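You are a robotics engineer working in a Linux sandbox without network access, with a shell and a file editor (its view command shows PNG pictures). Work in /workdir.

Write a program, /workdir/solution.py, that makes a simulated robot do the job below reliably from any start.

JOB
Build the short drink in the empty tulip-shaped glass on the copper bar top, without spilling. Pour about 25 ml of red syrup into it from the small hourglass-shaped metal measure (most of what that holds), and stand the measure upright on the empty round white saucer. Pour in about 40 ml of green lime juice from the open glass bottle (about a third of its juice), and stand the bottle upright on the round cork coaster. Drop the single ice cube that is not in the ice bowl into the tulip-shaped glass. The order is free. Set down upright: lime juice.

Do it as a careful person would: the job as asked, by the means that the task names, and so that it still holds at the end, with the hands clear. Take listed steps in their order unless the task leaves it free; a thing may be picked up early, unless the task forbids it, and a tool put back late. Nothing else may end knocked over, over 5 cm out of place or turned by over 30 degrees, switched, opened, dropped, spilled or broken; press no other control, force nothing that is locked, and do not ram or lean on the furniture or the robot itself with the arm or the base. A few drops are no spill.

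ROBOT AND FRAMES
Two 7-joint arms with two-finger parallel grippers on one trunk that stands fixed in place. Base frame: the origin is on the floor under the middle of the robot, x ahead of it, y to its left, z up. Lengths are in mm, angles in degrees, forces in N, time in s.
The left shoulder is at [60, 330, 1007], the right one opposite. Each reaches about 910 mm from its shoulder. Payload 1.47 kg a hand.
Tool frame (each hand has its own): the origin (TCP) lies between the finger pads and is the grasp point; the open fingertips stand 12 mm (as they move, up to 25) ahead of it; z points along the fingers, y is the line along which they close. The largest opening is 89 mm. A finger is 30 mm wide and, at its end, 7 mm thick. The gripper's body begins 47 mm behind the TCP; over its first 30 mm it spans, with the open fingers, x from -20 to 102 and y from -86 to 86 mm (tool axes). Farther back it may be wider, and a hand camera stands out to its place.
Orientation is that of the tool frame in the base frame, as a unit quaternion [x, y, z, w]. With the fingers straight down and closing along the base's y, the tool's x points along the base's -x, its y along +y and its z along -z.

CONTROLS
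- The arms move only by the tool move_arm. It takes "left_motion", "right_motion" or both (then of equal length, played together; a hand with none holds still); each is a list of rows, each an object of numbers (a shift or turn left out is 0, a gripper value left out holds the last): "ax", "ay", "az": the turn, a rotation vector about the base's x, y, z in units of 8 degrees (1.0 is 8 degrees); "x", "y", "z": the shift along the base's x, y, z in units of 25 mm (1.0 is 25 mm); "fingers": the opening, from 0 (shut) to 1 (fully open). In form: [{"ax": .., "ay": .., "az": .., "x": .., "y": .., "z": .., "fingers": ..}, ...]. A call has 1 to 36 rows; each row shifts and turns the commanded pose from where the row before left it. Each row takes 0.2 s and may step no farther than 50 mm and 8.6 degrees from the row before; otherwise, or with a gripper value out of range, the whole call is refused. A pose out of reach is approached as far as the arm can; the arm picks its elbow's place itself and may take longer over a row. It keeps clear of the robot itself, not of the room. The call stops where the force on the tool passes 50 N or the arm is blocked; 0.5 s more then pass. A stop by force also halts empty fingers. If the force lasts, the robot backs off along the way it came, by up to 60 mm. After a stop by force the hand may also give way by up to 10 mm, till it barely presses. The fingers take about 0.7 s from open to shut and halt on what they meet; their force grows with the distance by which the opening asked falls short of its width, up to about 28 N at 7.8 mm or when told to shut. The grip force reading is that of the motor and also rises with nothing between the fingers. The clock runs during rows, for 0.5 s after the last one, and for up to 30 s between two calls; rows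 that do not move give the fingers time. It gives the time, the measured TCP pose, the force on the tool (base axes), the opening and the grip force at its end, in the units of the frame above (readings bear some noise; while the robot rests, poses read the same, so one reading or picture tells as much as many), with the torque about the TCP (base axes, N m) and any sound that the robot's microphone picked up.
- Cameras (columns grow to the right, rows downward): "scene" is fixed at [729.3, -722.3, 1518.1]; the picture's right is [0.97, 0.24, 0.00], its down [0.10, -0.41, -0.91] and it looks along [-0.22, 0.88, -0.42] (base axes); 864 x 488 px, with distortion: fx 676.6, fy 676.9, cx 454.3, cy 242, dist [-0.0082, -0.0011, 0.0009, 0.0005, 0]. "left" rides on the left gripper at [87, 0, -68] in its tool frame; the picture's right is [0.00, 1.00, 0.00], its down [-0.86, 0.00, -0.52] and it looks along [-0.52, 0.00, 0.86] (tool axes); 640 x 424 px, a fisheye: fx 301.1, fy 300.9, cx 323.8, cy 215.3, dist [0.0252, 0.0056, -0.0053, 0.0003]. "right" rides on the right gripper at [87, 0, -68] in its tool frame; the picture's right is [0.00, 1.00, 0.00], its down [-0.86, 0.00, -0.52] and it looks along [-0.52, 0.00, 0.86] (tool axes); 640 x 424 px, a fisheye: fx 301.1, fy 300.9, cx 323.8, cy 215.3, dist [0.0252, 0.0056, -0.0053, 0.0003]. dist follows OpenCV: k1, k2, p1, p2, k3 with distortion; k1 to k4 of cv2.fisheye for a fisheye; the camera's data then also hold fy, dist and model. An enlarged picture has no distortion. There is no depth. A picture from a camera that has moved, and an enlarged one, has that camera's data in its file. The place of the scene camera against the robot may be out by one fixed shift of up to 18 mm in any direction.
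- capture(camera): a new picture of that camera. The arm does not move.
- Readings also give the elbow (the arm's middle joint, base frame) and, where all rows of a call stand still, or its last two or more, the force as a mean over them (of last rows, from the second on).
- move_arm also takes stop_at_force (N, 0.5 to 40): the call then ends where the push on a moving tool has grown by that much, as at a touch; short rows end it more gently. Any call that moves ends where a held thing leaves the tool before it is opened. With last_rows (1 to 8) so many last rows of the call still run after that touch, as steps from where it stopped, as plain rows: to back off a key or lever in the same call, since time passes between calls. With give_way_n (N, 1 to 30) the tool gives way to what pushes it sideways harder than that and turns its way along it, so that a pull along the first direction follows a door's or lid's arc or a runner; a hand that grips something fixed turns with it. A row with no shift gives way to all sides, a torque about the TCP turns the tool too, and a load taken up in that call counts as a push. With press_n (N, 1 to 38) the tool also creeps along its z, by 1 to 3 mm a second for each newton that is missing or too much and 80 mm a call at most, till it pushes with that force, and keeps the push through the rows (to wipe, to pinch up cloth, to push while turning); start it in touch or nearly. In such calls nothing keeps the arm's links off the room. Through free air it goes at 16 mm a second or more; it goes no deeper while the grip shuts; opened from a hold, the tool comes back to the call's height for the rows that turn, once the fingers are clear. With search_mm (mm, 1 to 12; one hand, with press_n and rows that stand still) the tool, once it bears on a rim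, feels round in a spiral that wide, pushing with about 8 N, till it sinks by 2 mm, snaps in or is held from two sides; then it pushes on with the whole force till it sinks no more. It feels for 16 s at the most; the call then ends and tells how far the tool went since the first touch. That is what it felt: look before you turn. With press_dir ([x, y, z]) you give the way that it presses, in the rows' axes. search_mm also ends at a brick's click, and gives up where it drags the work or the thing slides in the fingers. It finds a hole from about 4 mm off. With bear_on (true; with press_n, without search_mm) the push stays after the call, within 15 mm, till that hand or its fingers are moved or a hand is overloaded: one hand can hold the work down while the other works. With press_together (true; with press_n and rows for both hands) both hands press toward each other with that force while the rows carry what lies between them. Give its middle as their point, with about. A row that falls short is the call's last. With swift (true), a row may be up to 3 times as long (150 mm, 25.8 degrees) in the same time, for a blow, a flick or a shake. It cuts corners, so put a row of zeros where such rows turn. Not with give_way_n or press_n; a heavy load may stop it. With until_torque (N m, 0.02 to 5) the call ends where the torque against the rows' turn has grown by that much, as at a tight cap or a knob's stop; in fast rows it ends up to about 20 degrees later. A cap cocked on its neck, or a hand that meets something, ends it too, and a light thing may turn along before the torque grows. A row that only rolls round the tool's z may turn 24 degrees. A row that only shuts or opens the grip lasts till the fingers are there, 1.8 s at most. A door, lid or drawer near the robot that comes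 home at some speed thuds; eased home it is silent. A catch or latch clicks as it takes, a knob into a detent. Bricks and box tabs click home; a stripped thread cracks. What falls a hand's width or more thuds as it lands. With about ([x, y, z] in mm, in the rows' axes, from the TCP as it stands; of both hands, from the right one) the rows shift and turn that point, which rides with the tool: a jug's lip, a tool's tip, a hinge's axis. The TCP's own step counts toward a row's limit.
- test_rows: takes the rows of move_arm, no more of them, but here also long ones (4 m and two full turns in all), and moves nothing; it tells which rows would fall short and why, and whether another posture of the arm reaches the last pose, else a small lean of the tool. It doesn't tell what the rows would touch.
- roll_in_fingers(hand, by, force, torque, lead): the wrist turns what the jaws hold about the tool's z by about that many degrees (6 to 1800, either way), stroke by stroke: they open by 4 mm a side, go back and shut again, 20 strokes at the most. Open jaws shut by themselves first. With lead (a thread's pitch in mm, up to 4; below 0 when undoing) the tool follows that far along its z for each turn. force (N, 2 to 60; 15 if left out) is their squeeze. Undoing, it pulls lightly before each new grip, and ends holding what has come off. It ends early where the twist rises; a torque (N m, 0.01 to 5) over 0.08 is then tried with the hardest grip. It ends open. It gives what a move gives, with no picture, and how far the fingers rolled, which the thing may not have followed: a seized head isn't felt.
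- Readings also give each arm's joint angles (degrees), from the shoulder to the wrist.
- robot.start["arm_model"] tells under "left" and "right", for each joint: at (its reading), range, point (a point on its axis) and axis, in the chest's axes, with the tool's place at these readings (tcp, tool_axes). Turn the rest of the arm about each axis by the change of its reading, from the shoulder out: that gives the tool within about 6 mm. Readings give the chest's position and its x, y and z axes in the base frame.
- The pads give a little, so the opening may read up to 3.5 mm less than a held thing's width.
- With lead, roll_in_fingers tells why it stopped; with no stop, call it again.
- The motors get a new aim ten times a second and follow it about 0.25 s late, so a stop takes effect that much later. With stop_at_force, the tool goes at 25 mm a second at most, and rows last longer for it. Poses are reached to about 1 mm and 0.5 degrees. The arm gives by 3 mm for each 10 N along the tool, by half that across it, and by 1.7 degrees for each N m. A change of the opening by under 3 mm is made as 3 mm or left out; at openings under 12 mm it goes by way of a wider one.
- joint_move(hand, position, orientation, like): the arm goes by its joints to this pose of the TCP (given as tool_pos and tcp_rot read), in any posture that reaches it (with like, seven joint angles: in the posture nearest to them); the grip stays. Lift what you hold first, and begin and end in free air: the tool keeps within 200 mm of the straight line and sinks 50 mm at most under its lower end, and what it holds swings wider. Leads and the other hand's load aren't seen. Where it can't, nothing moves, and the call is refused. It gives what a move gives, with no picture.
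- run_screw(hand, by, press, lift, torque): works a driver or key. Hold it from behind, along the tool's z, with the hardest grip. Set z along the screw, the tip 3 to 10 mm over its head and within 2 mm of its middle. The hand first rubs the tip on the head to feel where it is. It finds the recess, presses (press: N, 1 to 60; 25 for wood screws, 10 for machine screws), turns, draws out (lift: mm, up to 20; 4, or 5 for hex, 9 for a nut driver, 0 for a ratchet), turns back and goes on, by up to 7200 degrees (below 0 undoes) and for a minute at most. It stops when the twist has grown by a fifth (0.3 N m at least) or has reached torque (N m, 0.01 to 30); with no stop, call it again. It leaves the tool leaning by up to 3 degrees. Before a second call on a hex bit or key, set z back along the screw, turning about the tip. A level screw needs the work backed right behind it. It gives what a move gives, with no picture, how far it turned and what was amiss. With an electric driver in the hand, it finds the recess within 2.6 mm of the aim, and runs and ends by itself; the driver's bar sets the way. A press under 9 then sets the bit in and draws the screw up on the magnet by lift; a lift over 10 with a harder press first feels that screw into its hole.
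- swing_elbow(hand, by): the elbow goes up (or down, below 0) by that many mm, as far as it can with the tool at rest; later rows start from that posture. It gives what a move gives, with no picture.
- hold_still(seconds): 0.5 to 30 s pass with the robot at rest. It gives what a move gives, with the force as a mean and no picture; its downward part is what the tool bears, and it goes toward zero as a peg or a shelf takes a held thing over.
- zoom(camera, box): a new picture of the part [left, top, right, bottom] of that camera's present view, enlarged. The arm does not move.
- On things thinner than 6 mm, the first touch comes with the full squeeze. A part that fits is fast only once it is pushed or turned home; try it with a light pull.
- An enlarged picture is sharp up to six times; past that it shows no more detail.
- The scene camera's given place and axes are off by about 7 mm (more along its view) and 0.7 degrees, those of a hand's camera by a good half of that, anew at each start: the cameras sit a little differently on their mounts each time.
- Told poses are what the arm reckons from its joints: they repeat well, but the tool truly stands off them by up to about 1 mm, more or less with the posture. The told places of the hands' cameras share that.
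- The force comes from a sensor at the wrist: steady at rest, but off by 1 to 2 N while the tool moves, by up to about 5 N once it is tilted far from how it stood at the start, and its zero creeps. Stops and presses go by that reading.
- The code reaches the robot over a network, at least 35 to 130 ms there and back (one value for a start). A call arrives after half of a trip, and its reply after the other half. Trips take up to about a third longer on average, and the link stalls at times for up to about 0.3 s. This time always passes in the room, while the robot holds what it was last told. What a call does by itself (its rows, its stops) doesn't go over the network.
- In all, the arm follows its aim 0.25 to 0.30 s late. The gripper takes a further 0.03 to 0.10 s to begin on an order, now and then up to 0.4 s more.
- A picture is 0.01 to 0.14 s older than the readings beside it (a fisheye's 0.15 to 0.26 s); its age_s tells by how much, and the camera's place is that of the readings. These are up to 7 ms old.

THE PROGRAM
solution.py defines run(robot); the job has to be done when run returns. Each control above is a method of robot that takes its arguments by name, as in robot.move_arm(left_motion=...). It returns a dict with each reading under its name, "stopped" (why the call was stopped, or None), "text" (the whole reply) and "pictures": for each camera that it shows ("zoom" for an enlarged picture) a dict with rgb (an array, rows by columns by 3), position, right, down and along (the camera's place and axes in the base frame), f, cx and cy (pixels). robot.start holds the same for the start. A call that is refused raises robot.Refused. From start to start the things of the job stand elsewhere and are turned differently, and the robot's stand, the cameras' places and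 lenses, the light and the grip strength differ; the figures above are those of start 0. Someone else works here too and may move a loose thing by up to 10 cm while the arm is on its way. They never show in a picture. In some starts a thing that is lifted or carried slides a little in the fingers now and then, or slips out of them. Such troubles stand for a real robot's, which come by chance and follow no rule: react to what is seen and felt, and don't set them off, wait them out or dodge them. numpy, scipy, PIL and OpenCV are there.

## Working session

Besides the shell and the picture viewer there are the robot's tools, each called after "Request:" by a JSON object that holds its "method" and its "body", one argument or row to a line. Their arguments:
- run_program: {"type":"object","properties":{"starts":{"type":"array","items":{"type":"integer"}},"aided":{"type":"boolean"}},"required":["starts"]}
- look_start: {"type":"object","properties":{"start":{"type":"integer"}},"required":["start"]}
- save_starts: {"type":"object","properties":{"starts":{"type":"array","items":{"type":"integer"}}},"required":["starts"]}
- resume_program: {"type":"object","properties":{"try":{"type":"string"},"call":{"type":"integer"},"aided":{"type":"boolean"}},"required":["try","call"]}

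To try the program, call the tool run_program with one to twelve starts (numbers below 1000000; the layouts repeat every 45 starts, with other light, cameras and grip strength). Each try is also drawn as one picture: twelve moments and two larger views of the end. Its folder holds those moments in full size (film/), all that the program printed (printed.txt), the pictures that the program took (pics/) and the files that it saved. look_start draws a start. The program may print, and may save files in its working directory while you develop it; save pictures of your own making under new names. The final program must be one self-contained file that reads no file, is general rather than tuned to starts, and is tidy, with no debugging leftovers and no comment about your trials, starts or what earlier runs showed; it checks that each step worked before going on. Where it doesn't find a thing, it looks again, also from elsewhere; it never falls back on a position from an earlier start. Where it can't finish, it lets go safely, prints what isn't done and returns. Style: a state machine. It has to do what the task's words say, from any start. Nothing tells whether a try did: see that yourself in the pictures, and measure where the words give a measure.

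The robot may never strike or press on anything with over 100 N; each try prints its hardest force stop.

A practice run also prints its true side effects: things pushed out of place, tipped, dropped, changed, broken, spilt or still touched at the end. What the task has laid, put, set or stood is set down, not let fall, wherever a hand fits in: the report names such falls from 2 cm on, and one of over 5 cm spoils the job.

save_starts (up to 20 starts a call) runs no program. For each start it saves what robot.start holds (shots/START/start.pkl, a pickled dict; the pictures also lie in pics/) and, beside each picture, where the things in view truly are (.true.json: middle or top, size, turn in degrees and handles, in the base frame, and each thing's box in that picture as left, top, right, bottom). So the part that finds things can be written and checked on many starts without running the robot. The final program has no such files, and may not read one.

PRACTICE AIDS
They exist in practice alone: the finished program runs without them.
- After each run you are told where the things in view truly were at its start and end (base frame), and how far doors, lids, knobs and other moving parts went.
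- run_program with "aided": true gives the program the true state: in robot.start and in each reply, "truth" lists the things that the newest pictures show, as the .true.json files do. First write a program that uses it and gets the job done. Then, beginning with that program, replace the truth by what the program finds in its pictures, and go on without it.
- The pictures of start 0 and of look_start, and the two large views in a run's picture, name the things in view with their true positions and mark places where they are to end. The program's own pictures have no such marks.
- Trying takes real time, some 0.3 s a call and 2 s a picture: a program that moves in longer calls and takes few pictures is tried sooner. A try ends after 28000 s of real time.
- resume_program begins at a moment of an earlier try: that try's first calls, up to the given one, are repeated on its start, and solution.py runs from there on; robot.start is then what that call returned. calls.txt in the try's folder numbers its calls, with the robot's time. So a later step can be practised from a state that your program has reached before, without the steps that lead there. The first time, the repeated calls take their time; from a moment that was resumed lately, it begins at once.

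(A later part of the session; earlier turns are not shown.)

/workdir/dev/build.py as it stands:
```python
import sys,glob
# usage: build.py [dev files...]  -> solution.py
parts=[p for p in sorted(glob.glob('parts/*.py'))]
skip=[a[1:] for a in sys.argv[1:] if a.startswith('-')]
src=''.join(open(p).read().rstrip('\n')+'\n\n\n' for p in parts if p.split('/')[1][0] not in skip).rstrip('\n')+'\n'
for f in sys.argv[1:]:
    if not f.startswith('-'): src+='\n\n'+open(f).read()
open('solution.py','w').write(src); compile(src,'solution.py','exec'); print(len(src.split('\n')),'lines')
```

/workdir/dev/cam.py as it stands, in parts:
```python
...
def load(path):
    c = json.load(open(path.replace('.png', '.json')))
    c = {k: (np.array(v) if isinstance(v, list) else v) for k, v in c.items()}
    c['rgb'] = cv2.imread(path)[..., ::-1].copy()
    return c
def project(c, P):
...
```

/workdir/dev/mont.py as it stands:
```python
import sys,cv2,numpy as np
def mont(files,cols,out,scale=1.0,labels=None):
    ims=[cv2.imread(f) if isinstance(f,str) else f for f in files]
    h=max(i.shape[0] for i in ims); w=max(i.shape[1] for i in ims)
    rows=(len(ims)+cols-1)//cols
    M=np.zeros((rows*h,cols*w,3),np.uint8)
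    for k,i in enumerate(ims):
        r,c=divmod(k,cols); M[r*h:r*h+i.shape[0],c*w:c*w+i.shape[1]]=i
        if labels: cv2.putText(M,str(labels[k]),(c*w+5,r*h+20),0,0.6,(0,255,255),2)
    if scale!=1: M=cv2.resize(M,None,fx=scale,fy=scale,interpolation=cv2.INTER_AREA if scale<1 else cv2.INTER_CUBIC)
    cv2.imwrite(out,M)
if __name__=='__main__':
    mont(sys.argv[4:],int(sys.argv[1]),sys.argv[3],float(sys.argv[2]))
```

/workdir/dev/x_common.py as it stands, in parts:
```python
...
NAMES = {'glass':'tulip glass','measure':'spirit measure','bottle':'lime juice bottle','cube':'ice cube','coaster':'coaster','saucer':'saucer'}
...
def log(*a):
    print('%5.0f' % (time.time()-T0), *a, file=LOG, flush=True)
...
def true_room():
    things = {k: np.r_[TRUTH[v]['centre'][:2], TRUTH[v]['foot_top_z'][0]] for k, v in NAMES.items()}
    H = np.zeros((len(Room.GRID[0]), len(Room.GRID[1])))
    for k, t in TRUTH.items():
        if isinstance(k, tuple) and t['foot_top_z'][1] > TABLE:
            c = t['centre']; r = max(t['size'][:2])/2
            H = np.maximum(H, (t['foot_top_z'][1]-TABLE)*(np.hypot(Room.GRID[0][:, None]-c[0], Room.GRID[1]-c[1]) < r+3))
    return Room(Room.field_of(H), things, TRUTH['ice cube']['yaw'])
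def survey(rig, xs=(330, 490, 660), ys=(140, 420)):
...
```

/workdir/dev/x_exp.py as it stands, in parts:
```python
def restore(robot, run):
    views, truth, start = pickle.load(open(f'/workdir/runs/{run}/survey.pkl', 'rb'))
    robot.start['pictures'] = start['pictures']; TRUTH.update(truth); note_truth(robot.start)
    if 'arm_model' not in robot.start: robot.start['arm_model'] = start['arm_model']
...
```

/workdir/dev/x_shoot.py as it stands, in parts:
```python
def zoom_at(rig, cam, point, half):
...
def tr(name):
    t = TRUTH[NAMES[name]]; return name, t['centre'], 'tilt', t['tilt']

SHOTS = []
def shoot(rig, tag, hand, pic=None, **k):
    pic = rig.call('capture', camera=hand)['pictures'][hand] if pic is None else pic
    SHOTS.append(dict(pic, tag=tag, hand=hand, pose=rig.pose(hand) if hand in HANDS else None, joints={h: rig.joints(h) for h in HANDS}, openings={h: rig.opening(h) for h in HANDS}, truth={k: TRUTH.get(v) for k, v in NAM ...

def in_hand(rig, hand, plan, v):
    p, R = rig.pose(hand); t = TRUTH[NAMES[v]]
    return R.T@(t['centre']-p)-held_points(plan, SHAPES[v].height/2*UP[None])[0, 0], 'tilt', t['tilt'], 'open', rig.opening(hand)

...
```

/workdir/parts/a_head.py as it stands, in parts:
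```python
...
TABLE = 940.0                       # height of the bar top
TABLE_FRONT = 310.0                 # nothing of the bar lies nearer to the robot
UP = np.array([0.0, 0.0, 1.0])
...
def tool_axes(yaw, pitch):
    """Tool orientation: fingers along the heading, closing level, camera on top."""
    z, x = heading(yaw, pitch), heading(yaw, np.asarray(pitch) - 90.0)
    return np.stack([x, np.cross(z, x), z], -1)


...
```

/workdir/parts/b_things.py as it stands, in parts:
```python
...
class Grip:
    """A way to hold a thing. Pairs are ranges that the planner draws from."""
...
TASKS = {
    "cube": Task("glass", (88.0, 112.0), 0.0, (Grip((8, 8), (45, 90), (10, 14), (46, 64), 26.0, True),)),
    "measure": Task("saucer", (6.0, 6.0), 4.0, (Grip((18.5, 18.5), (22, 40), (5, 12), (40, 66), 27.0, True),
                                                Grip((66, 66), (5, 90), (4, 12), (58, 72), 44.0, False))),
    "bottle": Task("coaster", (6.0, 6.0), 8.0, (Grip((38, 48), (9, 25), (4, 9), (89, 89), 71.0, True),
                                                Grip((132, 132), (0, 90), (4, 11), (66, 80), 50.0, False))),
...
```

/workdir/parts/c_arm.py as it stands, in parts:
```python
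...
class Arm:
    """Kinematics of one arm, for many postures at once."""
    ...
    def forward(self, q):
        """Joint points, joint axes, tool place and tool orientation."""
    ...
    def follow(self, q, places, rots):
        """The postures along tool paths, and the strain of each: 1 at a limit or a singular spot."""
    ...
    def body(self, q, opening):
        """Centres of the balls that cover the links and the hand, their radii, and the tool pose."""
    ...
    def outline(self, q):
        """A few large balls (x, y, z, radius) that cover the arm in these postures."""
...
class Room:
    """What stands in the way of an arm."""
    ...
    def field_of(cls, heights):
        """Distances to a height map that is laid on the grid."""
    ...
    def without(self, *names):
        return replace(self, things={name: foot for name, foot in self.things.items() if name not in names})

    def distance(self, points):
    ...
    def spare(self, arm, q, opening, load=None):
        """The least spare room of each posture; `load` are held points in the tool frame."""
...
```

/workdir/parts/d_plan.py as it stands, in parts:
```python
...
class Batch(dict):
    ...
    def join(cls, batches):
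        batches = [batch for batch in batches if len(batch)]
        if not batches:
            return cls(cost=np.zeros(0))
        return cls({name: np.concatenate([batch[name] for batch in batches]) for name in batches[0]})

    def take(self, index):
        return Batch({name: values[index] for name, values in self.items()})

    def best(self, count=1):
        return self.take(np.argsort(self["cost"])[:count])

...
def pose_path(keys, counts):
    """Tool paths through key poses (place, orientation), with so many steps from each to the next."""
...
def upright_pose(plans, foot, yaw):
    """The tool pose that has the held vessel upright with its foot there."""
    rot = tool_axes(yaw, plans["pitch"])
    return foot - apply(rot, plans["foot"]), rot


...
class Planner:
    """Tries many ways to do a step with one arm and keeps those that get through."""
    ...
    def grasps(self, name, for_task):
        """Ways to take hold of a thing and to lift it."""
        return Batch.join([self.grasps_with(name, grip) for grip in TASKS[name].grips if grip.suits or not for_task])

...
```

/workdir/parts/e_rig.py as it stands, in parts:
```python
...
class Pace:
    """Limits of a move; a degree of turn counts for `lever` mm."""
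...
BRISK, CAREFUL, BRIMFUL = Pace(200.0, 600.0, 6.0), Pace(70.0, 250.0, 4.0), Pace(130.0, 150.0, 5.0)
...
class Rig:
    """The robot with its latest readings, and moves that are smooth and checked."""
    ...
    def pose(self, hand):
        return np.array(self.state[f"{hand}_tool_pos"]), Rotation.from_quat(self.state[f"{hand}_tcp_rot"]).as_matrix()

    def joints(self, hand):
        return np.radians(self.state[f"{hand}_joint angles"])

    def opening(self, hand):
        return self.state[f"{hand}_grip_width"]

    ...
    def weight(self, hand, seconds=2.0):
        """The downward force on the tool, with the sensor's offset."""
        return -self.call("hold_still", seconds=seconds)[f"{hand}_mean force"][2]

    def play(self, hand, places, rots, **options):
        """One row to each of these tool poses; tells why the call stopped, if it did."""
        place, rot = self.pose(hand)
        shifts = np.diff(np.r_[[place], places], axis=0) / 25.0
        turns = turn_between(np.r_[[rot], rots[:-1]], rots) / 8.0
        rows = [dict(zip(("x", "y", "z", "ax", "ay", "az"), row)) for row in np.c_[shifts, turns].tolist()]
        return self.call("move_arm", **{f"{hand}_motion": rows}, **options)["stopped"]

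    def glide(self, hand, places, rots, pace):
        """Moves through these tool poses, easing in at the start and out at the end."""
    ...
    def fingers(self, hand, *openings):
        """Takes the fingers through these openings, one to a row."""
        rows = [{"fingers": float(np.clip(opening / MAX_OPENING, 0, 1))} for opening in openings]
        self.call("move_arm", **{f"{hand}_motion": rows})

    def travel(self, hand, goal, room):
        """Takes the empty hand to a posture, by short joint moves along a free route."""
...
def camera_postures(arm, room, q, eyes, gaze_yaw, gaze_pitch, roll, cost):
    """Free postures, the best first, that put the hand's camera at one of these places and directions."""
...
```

```bash
cd /workdir; sed 's/ \+/ /g' runs/$(ls -t runs | head -1)/log.txt
```

```text
 36 15 78 [0 0 0] t0 o36.7 | [0 0 0] t0 o36.7 | [0 0 0] t0 o36.7 | [0 0 1] t0 o36.7 | [0 0 1] t0 o36.7 | [0 0 1] t0 o36.7
 81 15 78 [0 0 0] t0 o36.7 | [-1 0 0] t0 o36.7 | [0 0 0] t0 o36.7 | [0 0 0] t0 o36.7 | [0 0 0] t0 o36.7 | [0 0 0] t0 o36.7
 129 15 72 [-1 0 0] t0 o33.9 | [-1 0 0] t0 o33.9 | [0 0 0] t0 o33.9 | [ 0 0 -4] t11 o32.8 | [ 0 0 -4] t11 o32.8 | [ 0 0 -4] t11 o32.8
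 180 25 78 [0 0 0] t0 o37.2 | [1 0 0] t0 o37.2 | [3 0 0] t2 o35.3 | [ 4 0 -1] t2 o35.3 | [ 3 0 -1] t2 o35.3 | [ 3 0 -1] t2 o35.3
 228 35 78 [1 1 0] t2 o36.4 | [1 1 1] t2 o36.4 | [1 1 0] t2 o36.4 | [ 1 -1 0] t2 o36.4 | [ 1 -1 0] t2 o36.4 | [1 0 1] t2 o36.4
 274 15 82 [1 0 1] t1 o38.1 | [1 0 1] t1 o38.1 | [1 0 1] t1 o38.1 | [ 1 -1 1] t1 o38.1 | [ 2 -1 1] t1 o38.1 | [ 2 -1 1] t1 o38.1
 313 25 72 [0 0 0] t0 o34.4 | [0 0 0] t0 o34.4 | [-1 -1 0] t0 o34.4 | [0 0 0] t0 o34.4 | [0 1 0] t0 o34.4 | [0 1 0] t0 o34.4
 353 15 78 [0 0 1] t0 o36.7 | [0 0 0] t1 o36.7 | [0 0 1] t0 o36.7 | [-1 0 1] t1 o36.7 | [0 0 1] t1 o36.7 | [0 0 1] t1 o36.7
```

```bash
cd /workdir; cat > dev/p.py <<'E'
def run2(robot):
    restore(robot, '019_start5'); rig = Rig(robot); room = true_room(); v = 'measure'; hand = 'right'
    TASKS[v] = replace(TASKS[v], grips=(Grip((47, 47), (15, 16), (6, 8), (68, 72), 39.0, True),))
    room = replace(room, other=rig.outline('left')); planner = Planner(rig.arms[hand], room)
    p = planner.grasps(v, True); plan = p.take(np.abs(p['grasp_yaw']-111) < 8).best()
    rig.fingers(hand, 70, 70); rig.travel(hand, plan['ready_q'][0], room); HELD[:] = [NAMES[v]]
    home = room.things[v].copy()
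    for kind, pitch in [('rim', 15), ('rim', 45), ('waist', 23)]*7:
        up = tool_axes(0., pitch)[2]; plan['pitch'][:] = pitch
        plan['foot'][0] = {'rim': 8*UP-86*up, 'waist': 5*UP-(20+15/up[0])*up}[kind]
        shoot(rig, 'x', hand); foot = true_room().things[v]; place, rot = upright_pose(plan, foot, plan['grasp_yaw']); SHOTS.clear()
        if tr(v)[3] > 10: break
        rig.glide(hand, place, rot, BRISK); w = {'rim': 44, 'waist': 27}[kind]
        rig.fingers(hand, *np.arange(w+9, w-9, -3.2), 0, 0); out = []
        def look():
            d, _, t, _, o = in_hand(rig, hand, plan, v); out.append('%s t%d o%.1f' % (np.round(d).astype(int), t, o)); return d, t, o
        d0, t0, o0 = look(); place2 = place+home-foot
        for k in range(14):
            rig.glide(hand, place2+(22, 8)[k % 2]*UP if k else place+8*UP, rot, Pace(12., 100., 4.))
            d, t, o = look()
            if np.abs(d-d0).max() > 1.8 or abs(t-t0) > 1 or abs(o-o0) > 0.3: break
            out.pop()
        log(kind, pitch, k, ' | '.join(out))
        p = rig.pose(hand)[0]; rig.play(hand, p-np.arange(2, 50, 2.)[:, None]*UP, np.tile(rot, (24, 1, 1)), stop_at_force=3.0)
        w = rig.opening(hand); rig.fingers(hand, w+3, w+7, 60, 70)
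E
python3 dev/build.py dev/x_common.py dev/x_shoot.py dev/x_exp.py dev/p.py
```

```text
1077 lines
```

Request:
{"method": "resume_program", "body": {
  "try": "019_start5",
  "call": 42,
  "aided": true
}}

```text
start 5: the program ran to its end; ended at 820 s after 363 calls; force stops 0; side effects: something was spilt; picture: runs/024_start5/film.png
truly, at the start (base frame, mm): spirit measure middle [620.0, -82.0, 984.0], turned -73.0 degrees; tulip glass middle [391.0, -484.0, 995.0], turned 21.0 degrees; saucer middle [874.0, -120.0, 950.0], turned -37.0 degrees; lime juice bottle middle [455.0, -184.0, 1025.0], turned 141.0 degrees; coaster middle [679.0, -237.0, 943.0], turned 176.0 degrees; ice cube middle [527.0, -478.0, 952.0], turned -72.0 degrees; mint sprig middle [438.0, -10.0, 1106.0], turned 64.0 degrees; bottle cap middle [406.0, 116.0, 1106.0], turned 100.0 degrees; nozzle cap middle [489.0, 86.0, 1113.0], turned 90.0 degrees; long mocktail middle [438.0, -10.0, 1018.0], turned 90.0 degrees; glass bottle middle [406.0, 116.0, 1025.0], turned 100.0 degrees; tea syrup bottle middle [489.0, 86.0, 1021.0], turned 90.0 degrees; tin lid middle [627.0, 85.0, 1085.0], turned 59.0 degrees; tea tin middle [627.0, 85.0, 1015.0], turned 59.0 degrees; lime middle [495.0, 241.0, 968.0], turned 93.0 degrees; garnish plate middle [531.0, 243.0, 951.0], turned 92.0 degrees
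truly, at the end (base frame, mm): spirit measure middle [620.0, -82.0, 984.0], turned -73.0 degrees; tulip glass middle [391.0, -484.0, 995.0], turned 21.0 degrees; saucer middle [874.0, -120.0, 950.0], turned -37.0 degrees; lime juice bottle middle [455.0, -184.0, 1025.0], turned 141.0 degrees; coaster middle [679.0, -237.0, 943.0], turned 176.0 degrees; ice cube middle [527.0, -478.0, 952.0], turned -72.0 degrees; tea tin middle [627.0, 85.0, 1015.0], turned 59.0 degrees; long mocktail middle [438.0, -10.0, 1018.0], turned 90.0 degrees; tin lid middle [627.0, 85.0, 1085.0], turned 59.0 degrees; tea syrup bottle middle [489.0, 86.0, 1021.0], turned 90.0 degrees; mint sprig middle [438.0, -10.0, 1106.0], turned 64.0 degrees; nozzle cap middle [489.0, 86.0, 1113.0], turned 90.0 degrees; glass bottle middle [406.0, 116.0, 1025.0], turned 100.0 degrees; ginger slice middle [583.0, 215.0, 947.0], turned 33.0 degrees; bottle cap middle [406.0, 116.0, 1106.0], turned 100.0 degrees; ginger slice middle [612.0, 241.0, 947.0], turned 66.0 degrees
```

```bash
cd /workdir; sed 's/ \+/ /g' runs/$(ls -t runs | head -1)/log.txt | cut -c1-200
```

```text
 80 rim 15 13 [0 0 0] t0 o41.7
 153 rim 45 13 [0 0 1] t0 o41.7
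 227 waist 23 13 [0 0 0] t0 o27.2
 297 rim 15 13 [0 0 0] t0 o41.7
 374 rim 45 13 [0 1 1] t0 o41.7
 446 waist 23 13 [ 0 -1 1] t0 o27.7
 521 rim 15 13 [0 0 0] t0 o41.7
 595 rim 45 13 [0 0 0] t0 o41.7
 616 waist 23 2 [ 0 -1 0] t0 o27.2 | [-2 0 0] t4 o25.5
 685 rim 15 13 [0 0 1] t0 o41.7
 727 rim 45 6 [0 0 1] t0 o41.7 | [-1 2 1] t3 o41.7
 788 waist 23 13 [0 0 0] t0 o27.2
 844 rim 15 13 [-1 0 0] t0 o41.7
 864 rim 45 2 [-1 0 0] t0 o41.7 | [-11 -1 16] t2 o42.0
 932 waist 23 13 [ 0 -1 0] t0 o26.9
 984 rim 15 13 [0 0 0] t0 o41.7
 1006 rim 45 2 [ 0 -1 0] t0 o41.7 | [-2 -1 1] t2 o41.7
 1072 waist 23 13 [0 0 0] t0 o27.2
 1137 rim 15 13 [0 0 0] t0 o41.7
 1217 rim 45 13 [0 0 1] t0 o41.7
 1280 waist 23 13 [0 0 0] t0 o27.2
```

```bash
cd /workdir; grep 'replanned\|approach' runs/019_start3/log.txt; ls runs/019_start3/film | tail -4; cat > dev/env.py <<'E'
import pickle,sys,time,glob; sys.path.insert(0,'/workdir/dev')
for f in sorted(glob.glob('/workdir/parts/*.py')): exec(compile(open(f).read(),f,'exec'))
from mont import mont
np.set_printoptions(precision=1,suppress=True,linewidth=180)
NAMES={'glass':'tulip glass','measure':'spirit measure','bottle':'lime juice bottle','cube':'ice cube','coaster':'coaster','saucer':'saucer'}
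def shots(run): return pickle.load(open(f'/workdir/runs/{run}/shots.pkl','rb'))
def surveyed(run): return pickle.load(open(f'/workdir/runs/{run}/survey.pkl','rb'))
def true_heights(T,m=3):
    H=np.zeros((len(Room.GRID[0]),len(Room.GRID[1])))
    for k,t in T.items():
        if isinstance(k,tuple) and t['foot_top_z'][1]>TABLE:
            c=t['centre']; r=max(t['size'][:2])/2
            H=np.maximum(H,(t['foot_top_z'][1]-TABLE)*(np.hypot(Room.GRID[0][:,None]-c[0],Room.GRID[1]-c[1])<r+m))
    return H
def true_things(T): return {k:np.r_[T[v]['centre'][:2],T[v]['foot_top_z'][0]] for k,v in NAMES.items()}
E
cat > /tmp/a.py <<'E'
exec(open('dev/env.py').read())
V,T,st=surveyed('019_start3'); arm=Arm(st['arm_model']['right'],np.array(st['chest position']),np.random.default_rng(0))
room=Room(Room.field_of(true_heights(T)),true_things(T)).without('measure')
for s in shots('019_start3')[-8:]:
    q=s['joints']['right']; c,r,tcp,_=arm.body(q,27.); d=room.distance(c)-r
    print(s['tag'],np.degrees(q),'spare %.0f'%room.spare(arm,q[None],27.)[0],'ball',d.argmin(),c[d.argmin()],'elbow',arm.forward(q)[0][3])
E
python3 /tmp/a.py; tail -3 runs/019_start3/calls.txt
```

```text
  136 approach cost [0.1]
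  153 replanned [2.7] [-90.]
  167 replanned [0.8]
  210 approach cost [0.3]
  225 replanned [8.6] [-25.]
  257 replanned [5.4]
08_131s.png
09_146s.png
10_166s.png
11_181s.png
closed measure [ 36.7  60.3  18.6  51.4 -82.6  15.9  71.7] spare -50 ball 10 [ 521.1  109.7 1090. ] elbow [ 273.8 -149.8 1108.9]
lifted measure [ 36.   58.8  20.8  51.5 -79.2  17.6  66.9] spare -50 ball 10 [ 518.7  108.1 1107.8] elbow [ 272.4 -152.8 1116.8]
carry pour measure [ 35.6  50.   34.   39.8 -58.3  36.8  36.8] spare 52 ball 0 [ 151.3 -264.8 1101.1] elbow [ 248.2 -159.3 1162. ]
carry pour measure [ 24.8 -41.5   3.9 145.4 -19.7  12.6  24.3] spare 52 ball 0 [ -28.1 -370.8 1116.6] elbow [ -82.2 -391.8 1261.1]
carry pour measure [  7.4 -36.8  18.2 159.6 -22.  -10.   31.9] spare 22 ball 19 [ 460.9  -79.7 1082.2] elbow [ -76.6 -331.3 1271.4]
prepour zoom measure [  7.4 -36.8  18.2 159.6 -22.  -10.   31.9] spare 22 ball 19 [ 460.9  -79.7 1082.2] elbow [ -76.6 -331.3 1271.4]
carry stand measure [ 20.7 -40.    7.4 148.8 -20.    7.3  26.4] spare 52 ball 0 [ -28.1 -363.4 1119.1] elbow [ -81.3 -376.2 1264.8]
carry stand measure [ -1.6  37.5  53.4  70.6 -86.7  43.9  68.2] spare 52 ball 0 [ 149.2 -332.6 1123.2] elbow [ 264.3 -293.7 1220.4]
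120 177.2 s move_arm
121 177.3 s capture
122 181.0 s move_arm
```

View /workdir/runs/019_start3/film.png

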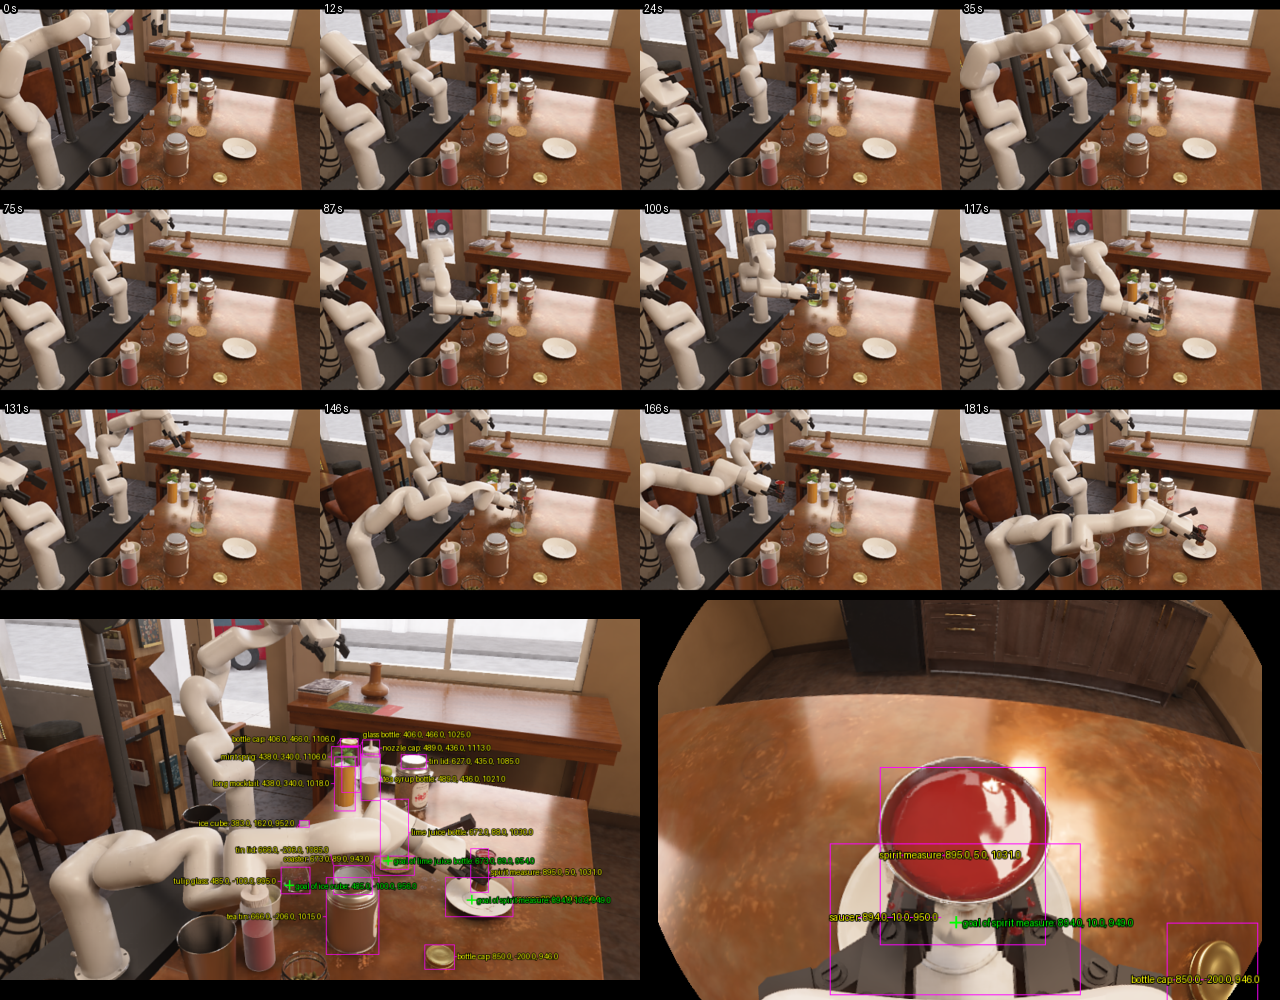

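```bash
cd /workdir; cat > dev/p.py <<'E'
def run2(robot):
    restore(robot, '019_start3'); rig = Rig(robot); hand = 'right'; arm = rig.arms[hand]; room = true_room().without('measure')
    p, R = rig.pose(hand); q = rig.joints(hand); log(p, np.degrees(q), R[:, 2])
    goal = np.array([894., 10, 976])-R@[-31.7, 0, 24.9]; log(goal)
    for k in range(1, 9):
        places, rots = pose_path([(rig.pose(hand)[0][None], R[None]), ((p+(goal-p)*k/8)[None], R[None])], [3])
        qs, strain = arm.follow(q[None], places, rots); q = qs[0, -1]
        rig.glide(hand, places[0], rots[0], BRIMFUL); r = rig.joints(hand)
        log('model', np.degrees(q), 'real', np.degrees(r), 'spare %.0f %.0f' % tuple(room.spare(arm, np.array([q, r]), 27.)), 'reach %.0f' % np.linalg.norm(arm.forward(r)[0][4]-arm.shoulder), strain, rig.state['right_elbow'])
E
python3 dev/build.py dev/x_common.py dev/x_shoot.py dev/x_exp.py dev/p.py
```

```text
1061 lines
```

Request:
{"method": "resume_program", "body": {
  "try": "019_start3",
  "call": 121,
  "aided": true
}}

```text
start 3: the program ran to its end; ended at 194 s after 8 calls; force stops 0; side effects: juice cup is still touched; jigger is still touched; picture: runs/025_start3/film.png
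truly, at the start (base frame, mm): spirit measure middle [659.0, 311.0, 984.0], turned -21.0 degrees; tulip glass middle [485.0, -100.0, 995.0], turned 145.0 degrees; saucer middle [894.0, 10.0, 950.0], turned 170.0 degrees; lime juice bottle middle [540.0, 119.0, 1025.0], turned 155.0 degrees; coaster middle [673.0, 89.0, 943.0], turned -97.0 degrees; ice cube middle [383.0, 162.0, 952.0], turned 114.0 degrees; bottle cap middle [406.0, 466.0, 1106.0], turned 100.0 degrees; nozzle cap middle [489.0, 436.0, 1113.0], turned 90.0 degrees; nozzle cap middle [525.0, -338.0, 1113.0], turned 90.0 degrees; juice cup middle [472.0, -232.0, 975.0], turned 90.0 degrees; mint sprig middle [438.0, 340.0, 1106.0], turned 64.0 degrees; glass bottle middle [406.0, 466.0, 1025.0], turned 100.0 degrees; hibiscus syrup bottle middle [525.0, -338.0, 1021.0], turned 90.0 degrees; cocktail strainer middle [418.0, -321.0, 947.0], turned 90.0 degrees; tea syrup bottle middle [489.0, 436.0, 1021.0], turned 90.0 degrees; tin lid middle [666.0, -206.0, 1085.0], turned 118.0 degrees
truly, at the end (base frame, mm): spirit measure middle [894.0, 6.0, 1024.0], turned -46.0 degrees; tulip glass middle [485.0, -100.0, 995.0], turned 145.0 degrees; saucer middle [894.0, 10.0, 950.0], turned 170.0 degrees; lime juice bottle middle [672.0, 88.0, 1030.0], turned 125.0 degrees; coaster middle [673.0, 89.0, 943.0], turned -97.0 degrees; ice cube middle [383.0, 162.0, 952.0], turned 114.0 degrees; bottle cap middle [850.0, -200.0, 946.0], turned 90.0 degrees; bottle cap middle [406.0, 466.0, 1106.0], turned 100.0 degrees; tea tin middle [666.0, -206.0, 1015.0], turned 118.0 degrees; tin lid middle [666.0, -206.0, 1085.0], turned 118.0 degrees; nozzle cap middle [489.0, 436.0, 1113.0], turned 90.0 degrees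; mint sprig middle [438.0, 340.0, 1106.0], turned 64.0 degrees; glass bottle middle [406.0, 466.0, 1025.0], turned 100.0 degrees; tea syrup bottle middle [489.0, 436.0, 1021.0], turned 90.0 degrees; tin lid middle [627.0, 435.0, 1085.0], turned 59.0 degrees; long mocktail middle [438.0, 340.0, 1018.0], turned 90.0 degrees
```

```bash
cd /workdir; sed 's/ \+/ /g' runs/$(ls -t runs | head -1)/log.txt | cut -c1-220
```

```text
 162 MOVED [0] spirit measure [659.0, 311.0, 984.0] [757.0, 40.0, 1183.0]
 162 MOVED [0] lime juice bottle [540.0, 119.0, 1025.0] [672.0, 88.0, 1030.0]
 163 [ 749. 38.6 1180.5] [ -1.6 37.5 53.4 70.6 -86.7 43.9 68.2] [ 0.9 0.1 -0.4]
 163 [ 885.2 9. 1015.3]
 169 MOVED [0] spirit measure [757.0, 40.0, 1183.0] [774.0, 36.0, 1164.0]
 169 model [ -0.8 40.5 51.9 68.8 -88.8 42.4 68.7] real [ -0.7 40.3 51.6 68.8 -88.5 42.2 68.7] spare 42 43 reach 598 [0.] [274.8, -291.1, 1209.1]
 174 MOVED [1] spirit measure [774.0, 36.0, 1164.0] [792.0, 32.0, 1142.0]
 174 model [ 0.1 43.7 50.5 66.5 -90.8 40.8 69.1] real [ 0.4 43.6 49.7 66.3 -90.2 40.4 69. ] spare 31 33 reach 603 [0.1] [286.0, -288.1, 1196.0]
 178 MOVED [2] spirit measure [792.0, 32.0, 1142.0] [808.0, 29.0, 1122.0]
 178 model [ 1.2 47.2 49.1 63.7 -92.5 39.4 69.1] real [ 1.6 46.7 48. 63.8 -91.7 38.9 69.2] spare 24 24 reach 608 [0.1] [296.0, -283.8, 1181.9]
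 182 MOVED [3] spirit measure [808.0, 29.0, 1122.0] [826.0, 24.0, 1101.0]
 182 model [ 2.3 51. 47.9 60.1 -93.9 37.9 68.6] real [ 2.9 50.6 46.5 60. -92.8 37.2 68.6] spare 19 21 reach 615 [0.1] [306.9, -279.0, 1165.1]
 187 MOVED [4] spirit measure [826.0, 24.0, 1101.0] [842.0, 21.0, 1080.0]
 187 model [ 3.7 55.2 47. 55.8 -95. 36.5 67.6] real [ 4.3 54.5 45.1 56. -93.6 35.7 67.9] spare 21 21 reach 622 [0.1] [316.0, -274.1, 1146.9]
 192 MOVED [5] spirit measure [842.0, 21.0, 1080.0] [860.0, 18.0, 1059.0]
 192 model [ 5.4 59.9 46.3 50.3 -95.5 35.1 65.7] real [ 6.2 59.5 44.2 50. -93.7 34.2 65.6] spare 24 24 reach 631 [0.1] [326.1, -264.0, 1123.0]
 196 MOVED [6] spirit measure [860.0, 18.0, 1059.0] [877.0, 14.0, 1040.0]
 196 model [ 7.6 65.4 46.2 43. -95.3 33.8 62.4] real [ 8.3 64.8 43.7 43. -93.1 32.9 62.3] spare 16 16 reach 639 [0.1] [332.9, -254.0, 1097.0]
 201 MOVED [7] spirit measure [877.0, 14.0, 1040.0] [894.0, 6.0, 1024.0]
 201 # 8 move_arm ['the right forearm leant on something, up to 21 N']
 201 Traceback (most recent call last):
 File "solution.py", line 1007, in run
 try: run2(robot)
 ~~~~^^^^^^^
 File "solution.py", line 1059, in run2
 rig.glide(hand, places[0], rots[0], BRIMFUL); r = rig.joints(hand)
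 ~~~~~~~~~^^^^^^^^^^^^^^^^^^^^^^^^^^^^^^^^^^^
 File "solution.py", line 859, in glide
 raise Trouble(f"the {hand} arm did not get through: {stopped or 'out of reach'}")
<run_path>.Trouble: the right arm did not get through: out of reach
```

```bash
cd /workdir; tail -2 runs/025_start3/calls.txt; cat > dev/p.py <<'E'
def run2(robot):
    restore(robot, '019_start3'); rig = Rig(robot); hand = 'right'; arm = rig.arms[hand]
    p, R = rig.pose(hand); goal = np.array([894., 10, 976])-R@[-31.7, 0, 24.9]
    rig.glide(hand, [p+(goal-p)*7/8], [R], BRIMFUL)
    for cam in ('scene', 'left'): shoot(rig, cam, 'scene', zoom_at(rig, cam, np.array([430., -230, 1080]), 260))
E
python3 dev/build.py dev/x_common.py dev/x_shoot.py dev/x_exp.py dev/p.py; cat dev/draw.py
```

```text
128 191.7 s move_arm
129 193.7 s move_arm
1057 lines
import sys; sys.path.insert(0,'dev')
from offplan import *
from mont import mont
ims=[];S=list(map(int,sys.argv[1:]))
for s in S:
    at,cl=layout(s); k=0.42
    im=np.full((460,520,3),255,np.uint8); P=lambda p:(int(260-p[1]*k+30),int(450-p[0]*k))
    for c,r,h in cl: cv2.circle(im,P(c),int(r*k),(int(255-h),)*3,-1)
    for n,col in dict(glass=(255,0,0),measure=(0,0,255),bottle=(0,160,0),cube=(255,200,0),coaster=(0,140,200),saucer=(200,0,200)).items():
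        cv2.circle(im,P(at[n]),int(SHAPES[n].radius*k),col,2 if n in('saucer','coaster') else -1)
    for y in (330,-330): cv2.circle(im,P((60,y)),20,(0,0,0),1)
    cv2.rectangle(im,(0,0),(519,459),(0,0,0)); cv2.putText(im,str(s),(10,30),0,1,(0,0,0),2); ims.append(im)
mont(ims,4,'view/a.png',0.85)
```

Request:
{"method": "resume_program", "body": {
  "try": "019_start3",
  "call": 121,
  "aided": true
}}

```text
start 3: the program ran to its end; ended at 182 s after 3 calls; force stops 0; side effects: jigger is still touched; picture: runs/026_start3/film.png
truly, at the start (base frame, mm): spirit measure middle [659.0, 311.0, 984.0], turned -21.0 degrees; tulip glass middle [485.0, -100.0, 995.0], turned 145.0 degrees; saucer middle [894.0, 10.0, 950.0], turned 170.0 degrees; lime juice bottle middle [540.0, 119.0, 1025.0], turned 155.0 degrees; coaster middle [673.0, 89.0, 943.0], turned -97.0 degrees; ice cube middle [383.0, 162.0, 952.0], turned 114.0 degrees; bottle cap middle [406.0, 466.0, 1106.0], turned 100.0 degrees; nozzle cap middle [489.0, 436.0, 1113.0], turned 90.0 degrees; nozzle cap middle [525.0, -338.0, 1113.0], turned 90.0 degrees; juice cup middle [472.0, -232.0, 975.0], turned 90.0 degrees; mint sprig middle [438.0, 340.0, 1106.0], turned 64.0 degrees; glass bottle middle [406.0, 466.0, 1025.0], turned 100.0 degrees; hibiscus syrup bottle middle [525.0, -338.0, 1021.0], turned 90.0 degrees; cocktail strainer middle [418.0, -321.0, 947.0], turned 90.0 degrees; tea syrup bottle middle [489.0, 436.0, 1021.0], turned 90.0 degrees; tin lid middle [666.0, -206.0, 1085.0], turned 118.0 degrees
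truly, at the end (base frame, mm): spirit measure middle [877.0, 13.0, 1039.0], turned -45.0 degrees; tulip glass middle [485.0, -100.0, 995.0], turned 145.0 degrees; saucer middle [894.0, 10.0, 950.0], turned 170.0 degrees; lime juice bottle middle [672.0, 88.0, 1030.0], turned 125.0 degrees; coaster middle [673.0, 89.0, 943.0], turned -97.0 degrees; ice cube middle [383.0, 162.0, 952.0], turned 114.0 degrees; bottle cap middle [850.0, -200.0, 946.0], turned 90.0 degrees; bottle cap middle [406.0, 466.0, 1106.0], turned 100.0 degrees; tea tin middle [666.0, -206.0, 1015.0], turned 118.0 degrees; tin lid middle [666.0, -206.0, 1085.0], turned 118.0 degrees; nozzle cap middle [489.0, 436.0, 1113.0], turned 90.0 degrees; mint sprig middle [438.0, 340.0, 1106.0], turned 64.0 degrees; glass bottle middle [406.0, 466.0, 1025.0], turned 100.0 degrees; tea syrup bottle middle [489.0, 436.0, 1021.0], turned 90.0 degrees; tin lid middle [627.0, 435.0, 1085.0], turned 59.0 degrees; long mocktail middle [438.0, 340.0, 1018.0], turned 90.0 degrees
```

```bash
cd /workdir; cat > /tmp/a.py <<'E'
exec(open('dev/env.py').read()); from cam import project
V,T,st=surveyed('019_start3'); arm=Arm(st['arm_model']['right'],np.array(st['chest position']),np.random.default_rng(0))
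ims=[]
for s in shots('026_start3'):
    c,r,_,_=arm.body(s['joints']['right'],27.); im=s['rgb'][...,::-1].copy()
    for i in range(14):
        uv=project(s,c[i]); cv2.circle(im,tuple(uv.astype(int)),int(r[i]*s['f']/np.linalg.norm(c[i]-s['position'])),(0,255,0),1); cv2.putText(im,str(i),tuple(uv.astype(int)),0,0.5,(0,0,255))
    P=arm.forward(s['joints']['right'])[0]
    for a,b in zip(P,P[1:]): cv2.line(im,tuple(project(s,a).astype(int)),tuple(project(s,b).astype(int)),(255,0,0))
    ims.append(im)
print(c[:14],np.degrees(s['joints']['right'])); mont(ims,2,'view/a.png',1)
E
python3 /tmp/a.py
```

```text
[[ 191.3 -311.2 1069.1]
 [ 257.  -301.7 1100.1]
 [ 322.7 -292.3 1131.2]
 [ 339.3 -264.1 1087.5]
 [ 307.8 -210.3 1137.7]
 [ 380.2 -211.2 1144.2]
 [ 466.5 -216.3 1140. ]
 [ 522.2 -174.9 1130.6]
 [ 566.6 -116.4 1092.5]
 [ 626.3  -72.1 1082.4]
 [ 654.7  -98.5 1134.5]
 [ 649.5  -17.2 1141.3]
 [ 689.8  -11.9 1121.9]
 [ 645.6  -51.7 1125.9]] [  8.2  64.9  43.8  42.9 -93.2  32.9  62.3]
```

View /workdir/view/a.png

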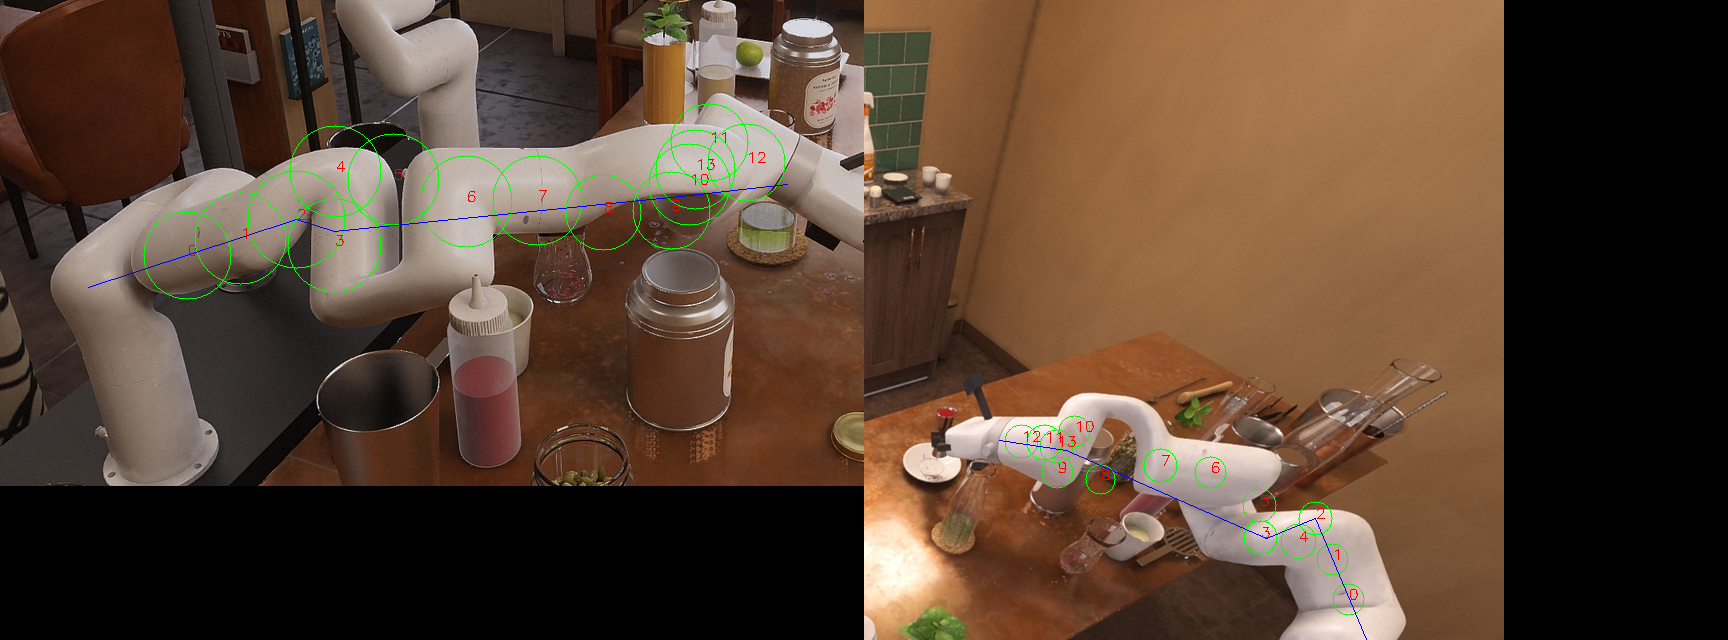

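```bash
cd /workdir; cat > dev/p.py <<'E'
def run2(robot):
    rig = Rig(robot); rng = rig.rng
    H = np.zeros((len(Room.GRID[0]), len(Room.GRID[1]))); H[Room.GRID[0] > TABLE_FRONT-40] = 290; field = Room.field_of(H)
    L, R = rig.arms['left'], rig.arms['right']
    rig.travel('right', np.radians([-10, -30, 0, 90, 0, 100, 0.]), Room(field, {}, other=rig.outline('left')))
    n = 300; off = rng.normal(0, 1, (n, 6))*rng.uniform(0, 1, (n, 1)); room = Room(field, {}, other=rig.outline('right'))
    p = camera_postures(L, room, rig.joints('left'), np.array([480, 330, 1480.])+off[:, :3]*30, -112+off[:, 3]*6, 5+off[:, 4]*4, off[:, 5]*5, 0.3*(off**2).sum(1))
    rig.travel('left', p['q'][0], room); room = Room(field, {}, other=rig.outline('left')); k = 0
    while k < 44:
        q = np.radians(rng.uniform([-100, -45, -130, 35, -160, -30, -100], [100, 30, 130, 130, 160, 120, 100]))
        if k % 4: q[[0, 1, 2]] = rig.joints('right')[:3]+rng.normal(0, 0.35, 3)
        pts, _, tcp, _ = R.forward(q)
        if room.spare(R, q[None], 89.)[0] < 45 or pts[3:, 2].min() < 1200 or tcp[2] < 1330 or pts[:, 1].max() > -120 or tcp[1] > -100 or pts[:, 0].min() < -120 or tcp[0] < -100: continue
        try: rig.travel('right', q, room)
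        except Trouble as e: log(e)
        rig.weight('right', 0.5); shoot(rig, 'arm', 'left'); k += 1
    pickle.dump(robot.start, open('start.pkl', 'wb'))
E
python3 dev/build.py dev/x_common.py dev/x_shoot.py dev/x_exp.py dev/p.py
```

```text
1069 lines
```

Request:
{"method": "run_program", "body": {
  "starts": [3],
  "aided": true
}}

```text
start 3: the program ran to its end; ended at 11 s after 6 calls; force stops 0; side effects: none; picture: runs/027_start3/film.png
truly, at the start (base frame, mm): spirit measure middle [659.0, 311.0, 984.0], turned -21.0 degrees; tulip glass middle [485.0, -100.0, 995.0], turned 145.0 degrees; saucer middle [894.0, 10.0, 950.0], turned 170.0 degrees; lime juice bottle middle [540.0, 119.0, 1025.0], turned 155.0 degrees; coaster middle [673.0, 89.0, 943.0], turned -97.0 degrees; ice cube middle [383.0, 162.0, 952.0], turned 114.0 degrees; bottle cap middle [406.0, 466.0, 1106.0], turned 100.0 degrees; nozzle cap middle [489.0, 436.0, 1113.0], turned 90.0 degrees; nozzle cap middle [525.0, -338.0, 1113.0], turned 90.0 degrees; juice cup middle [472.0, -232.0, 975.0], turned 90.0 degrees; mint sprig middle [438.0, 340.0, 1106.0], turned 64.0 degrees; glass bottle middle [406.0, 466.0, 1025.0], turned 100.0 degrees; hibiscus syrup bottle middle [525.0, -338.0, 1021.0], turned 90.0 degrees; cocktail strainer middle [418.0, -321.0, 947.0], turned 90.0 degrees; tea syrup bottle middle [489.0, 436.0, 1021.0], turned 90.0 degrees; tin lid middle [666.0, -206.0, 1085.0], turned 118.0 degrees
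truly, at the end (base frame, mm): spirit measure middle [659.0, 311.0, 984.0], turned -21.0 degrees; tulip glass middle [485.0, -100.0, 995.0], turned 145.0 degrees; saucer middle [894.0, 10.0, 950.0], turned 170.0 degrees; lime juice bottle middle [540.0, 119.0, 1025.0], turned 155.0 degrees; coaster middle [673.0, 89.0, 943.0], turned -97.0 degrees; ice cube middle [383.0, 162.0, 952.0], turned 114.0 degrees; mint sprig middle [438.0, 340.0, 1106.0], turned 64.0 degrees; nozzle cap middle [489.0, 436.0, 1113.0], turned 90.0 degrees; bottle cap middle [406.0, 466.0, 1106.0], turned 100.0 degrees; nozzle cap middle [525.0, -338.0, 1113.0], turned 90.0 degrees; long mocktail middle [438.0, 340.0, 1018.0], turned 90.0 degrees; tea syrup bottle middle [489.0, 436.0, 1021.0], turned 90.0 degrees; tin lid middle [627.0, 435.0, 1085.0], turned 59.0 degrees; glass bottle middle [406.0, 466.0, 1025.0], turned 100.0 degrees; shaker tin middle [515.0, -470.0, 1027.0], turned 90.0 degrees; hibiscus syrup bottle middle [525.0, -338.0, 1021.0], turned 90.0 degrees
```

```bash
cd /workdir; R=$(ls -t runs | head -1); grep -v step runs/$R/log.txt | cut -c1-200 | tail; cat > /tmp/a.py <<E
exec(open('dev/env.py').read())
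S=shots('$R'); I=np.array([s['rgb'] for s in S]); bg=np.median(I,0)
D=[np.abs(cv2.GaussianBlur(i-bg,(0,0),0.8)).max(-1) for i in I]
mont([I[k][...,::-1] for k in (0,9,18,27)]+[np.dstack([(D[k]>22)*255]*3).astype(np.uint8) for k in (0,9,18)]+[bg[...,::-1].astype(np.uint8)],4,'view/a.png',0.7)
E
python3 /tmp/a.py
```

```text
    9 ce.tolist(), like=np.degrees(q).tolist(),
              ~~~~~~~~~^^^^^^^^^^^^^^^^^^^^^^^^^^^^^^^^^^^^^^^^^^^^^^^^^^^^^^^^^^^^^^^^^^^^^^^^^^^^^^^
                        orientation=Rotation.from_matrix(rot).as_quat().tolist())["stopped"]
                        ^^^^^^^^^^^^^^^^^^^^^^^^^^^^^^^^^^^^^^^^^^^^^^^^^^^^^^^^^
  File "solution.py", line 926, in call
    r = _call(self, control, **k); note_truth(r); NCALL[0] += 1
  File "solution.py", line 813, in call
    raise Trouble(f"{control} was refused: {refusal}")
<run_path>.Trouble: joint_move was refused: it found no way there; nothing moved

numpy/_core/fromnumeric.py:3860: RuntimeWarning: Mean of empty slice.
  return _methods._mean(a, axis=axis, dtype=dtype,
numpy/_core/_methods.py:144: RuntimeWarning: invalid value encountered in scalar divide
  ret = ret.dtype.type(ret / rcount)
Traceback (most recent call last):
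  File "/tmp/a.py", line 4, in <module>
    mont([I[k][...,::-1] for k in (0,9,18,27)]+[np.dstack([(D[k]>22)*255]*3).astype(np.uint8) for k in (0,9,18)]+[bg[...,::-1].astype(np.uint8)],4,'view/a.png',0.7)
          ~^^^
IndexError: index 0 is out of bounds for axis 0 with size 0
```

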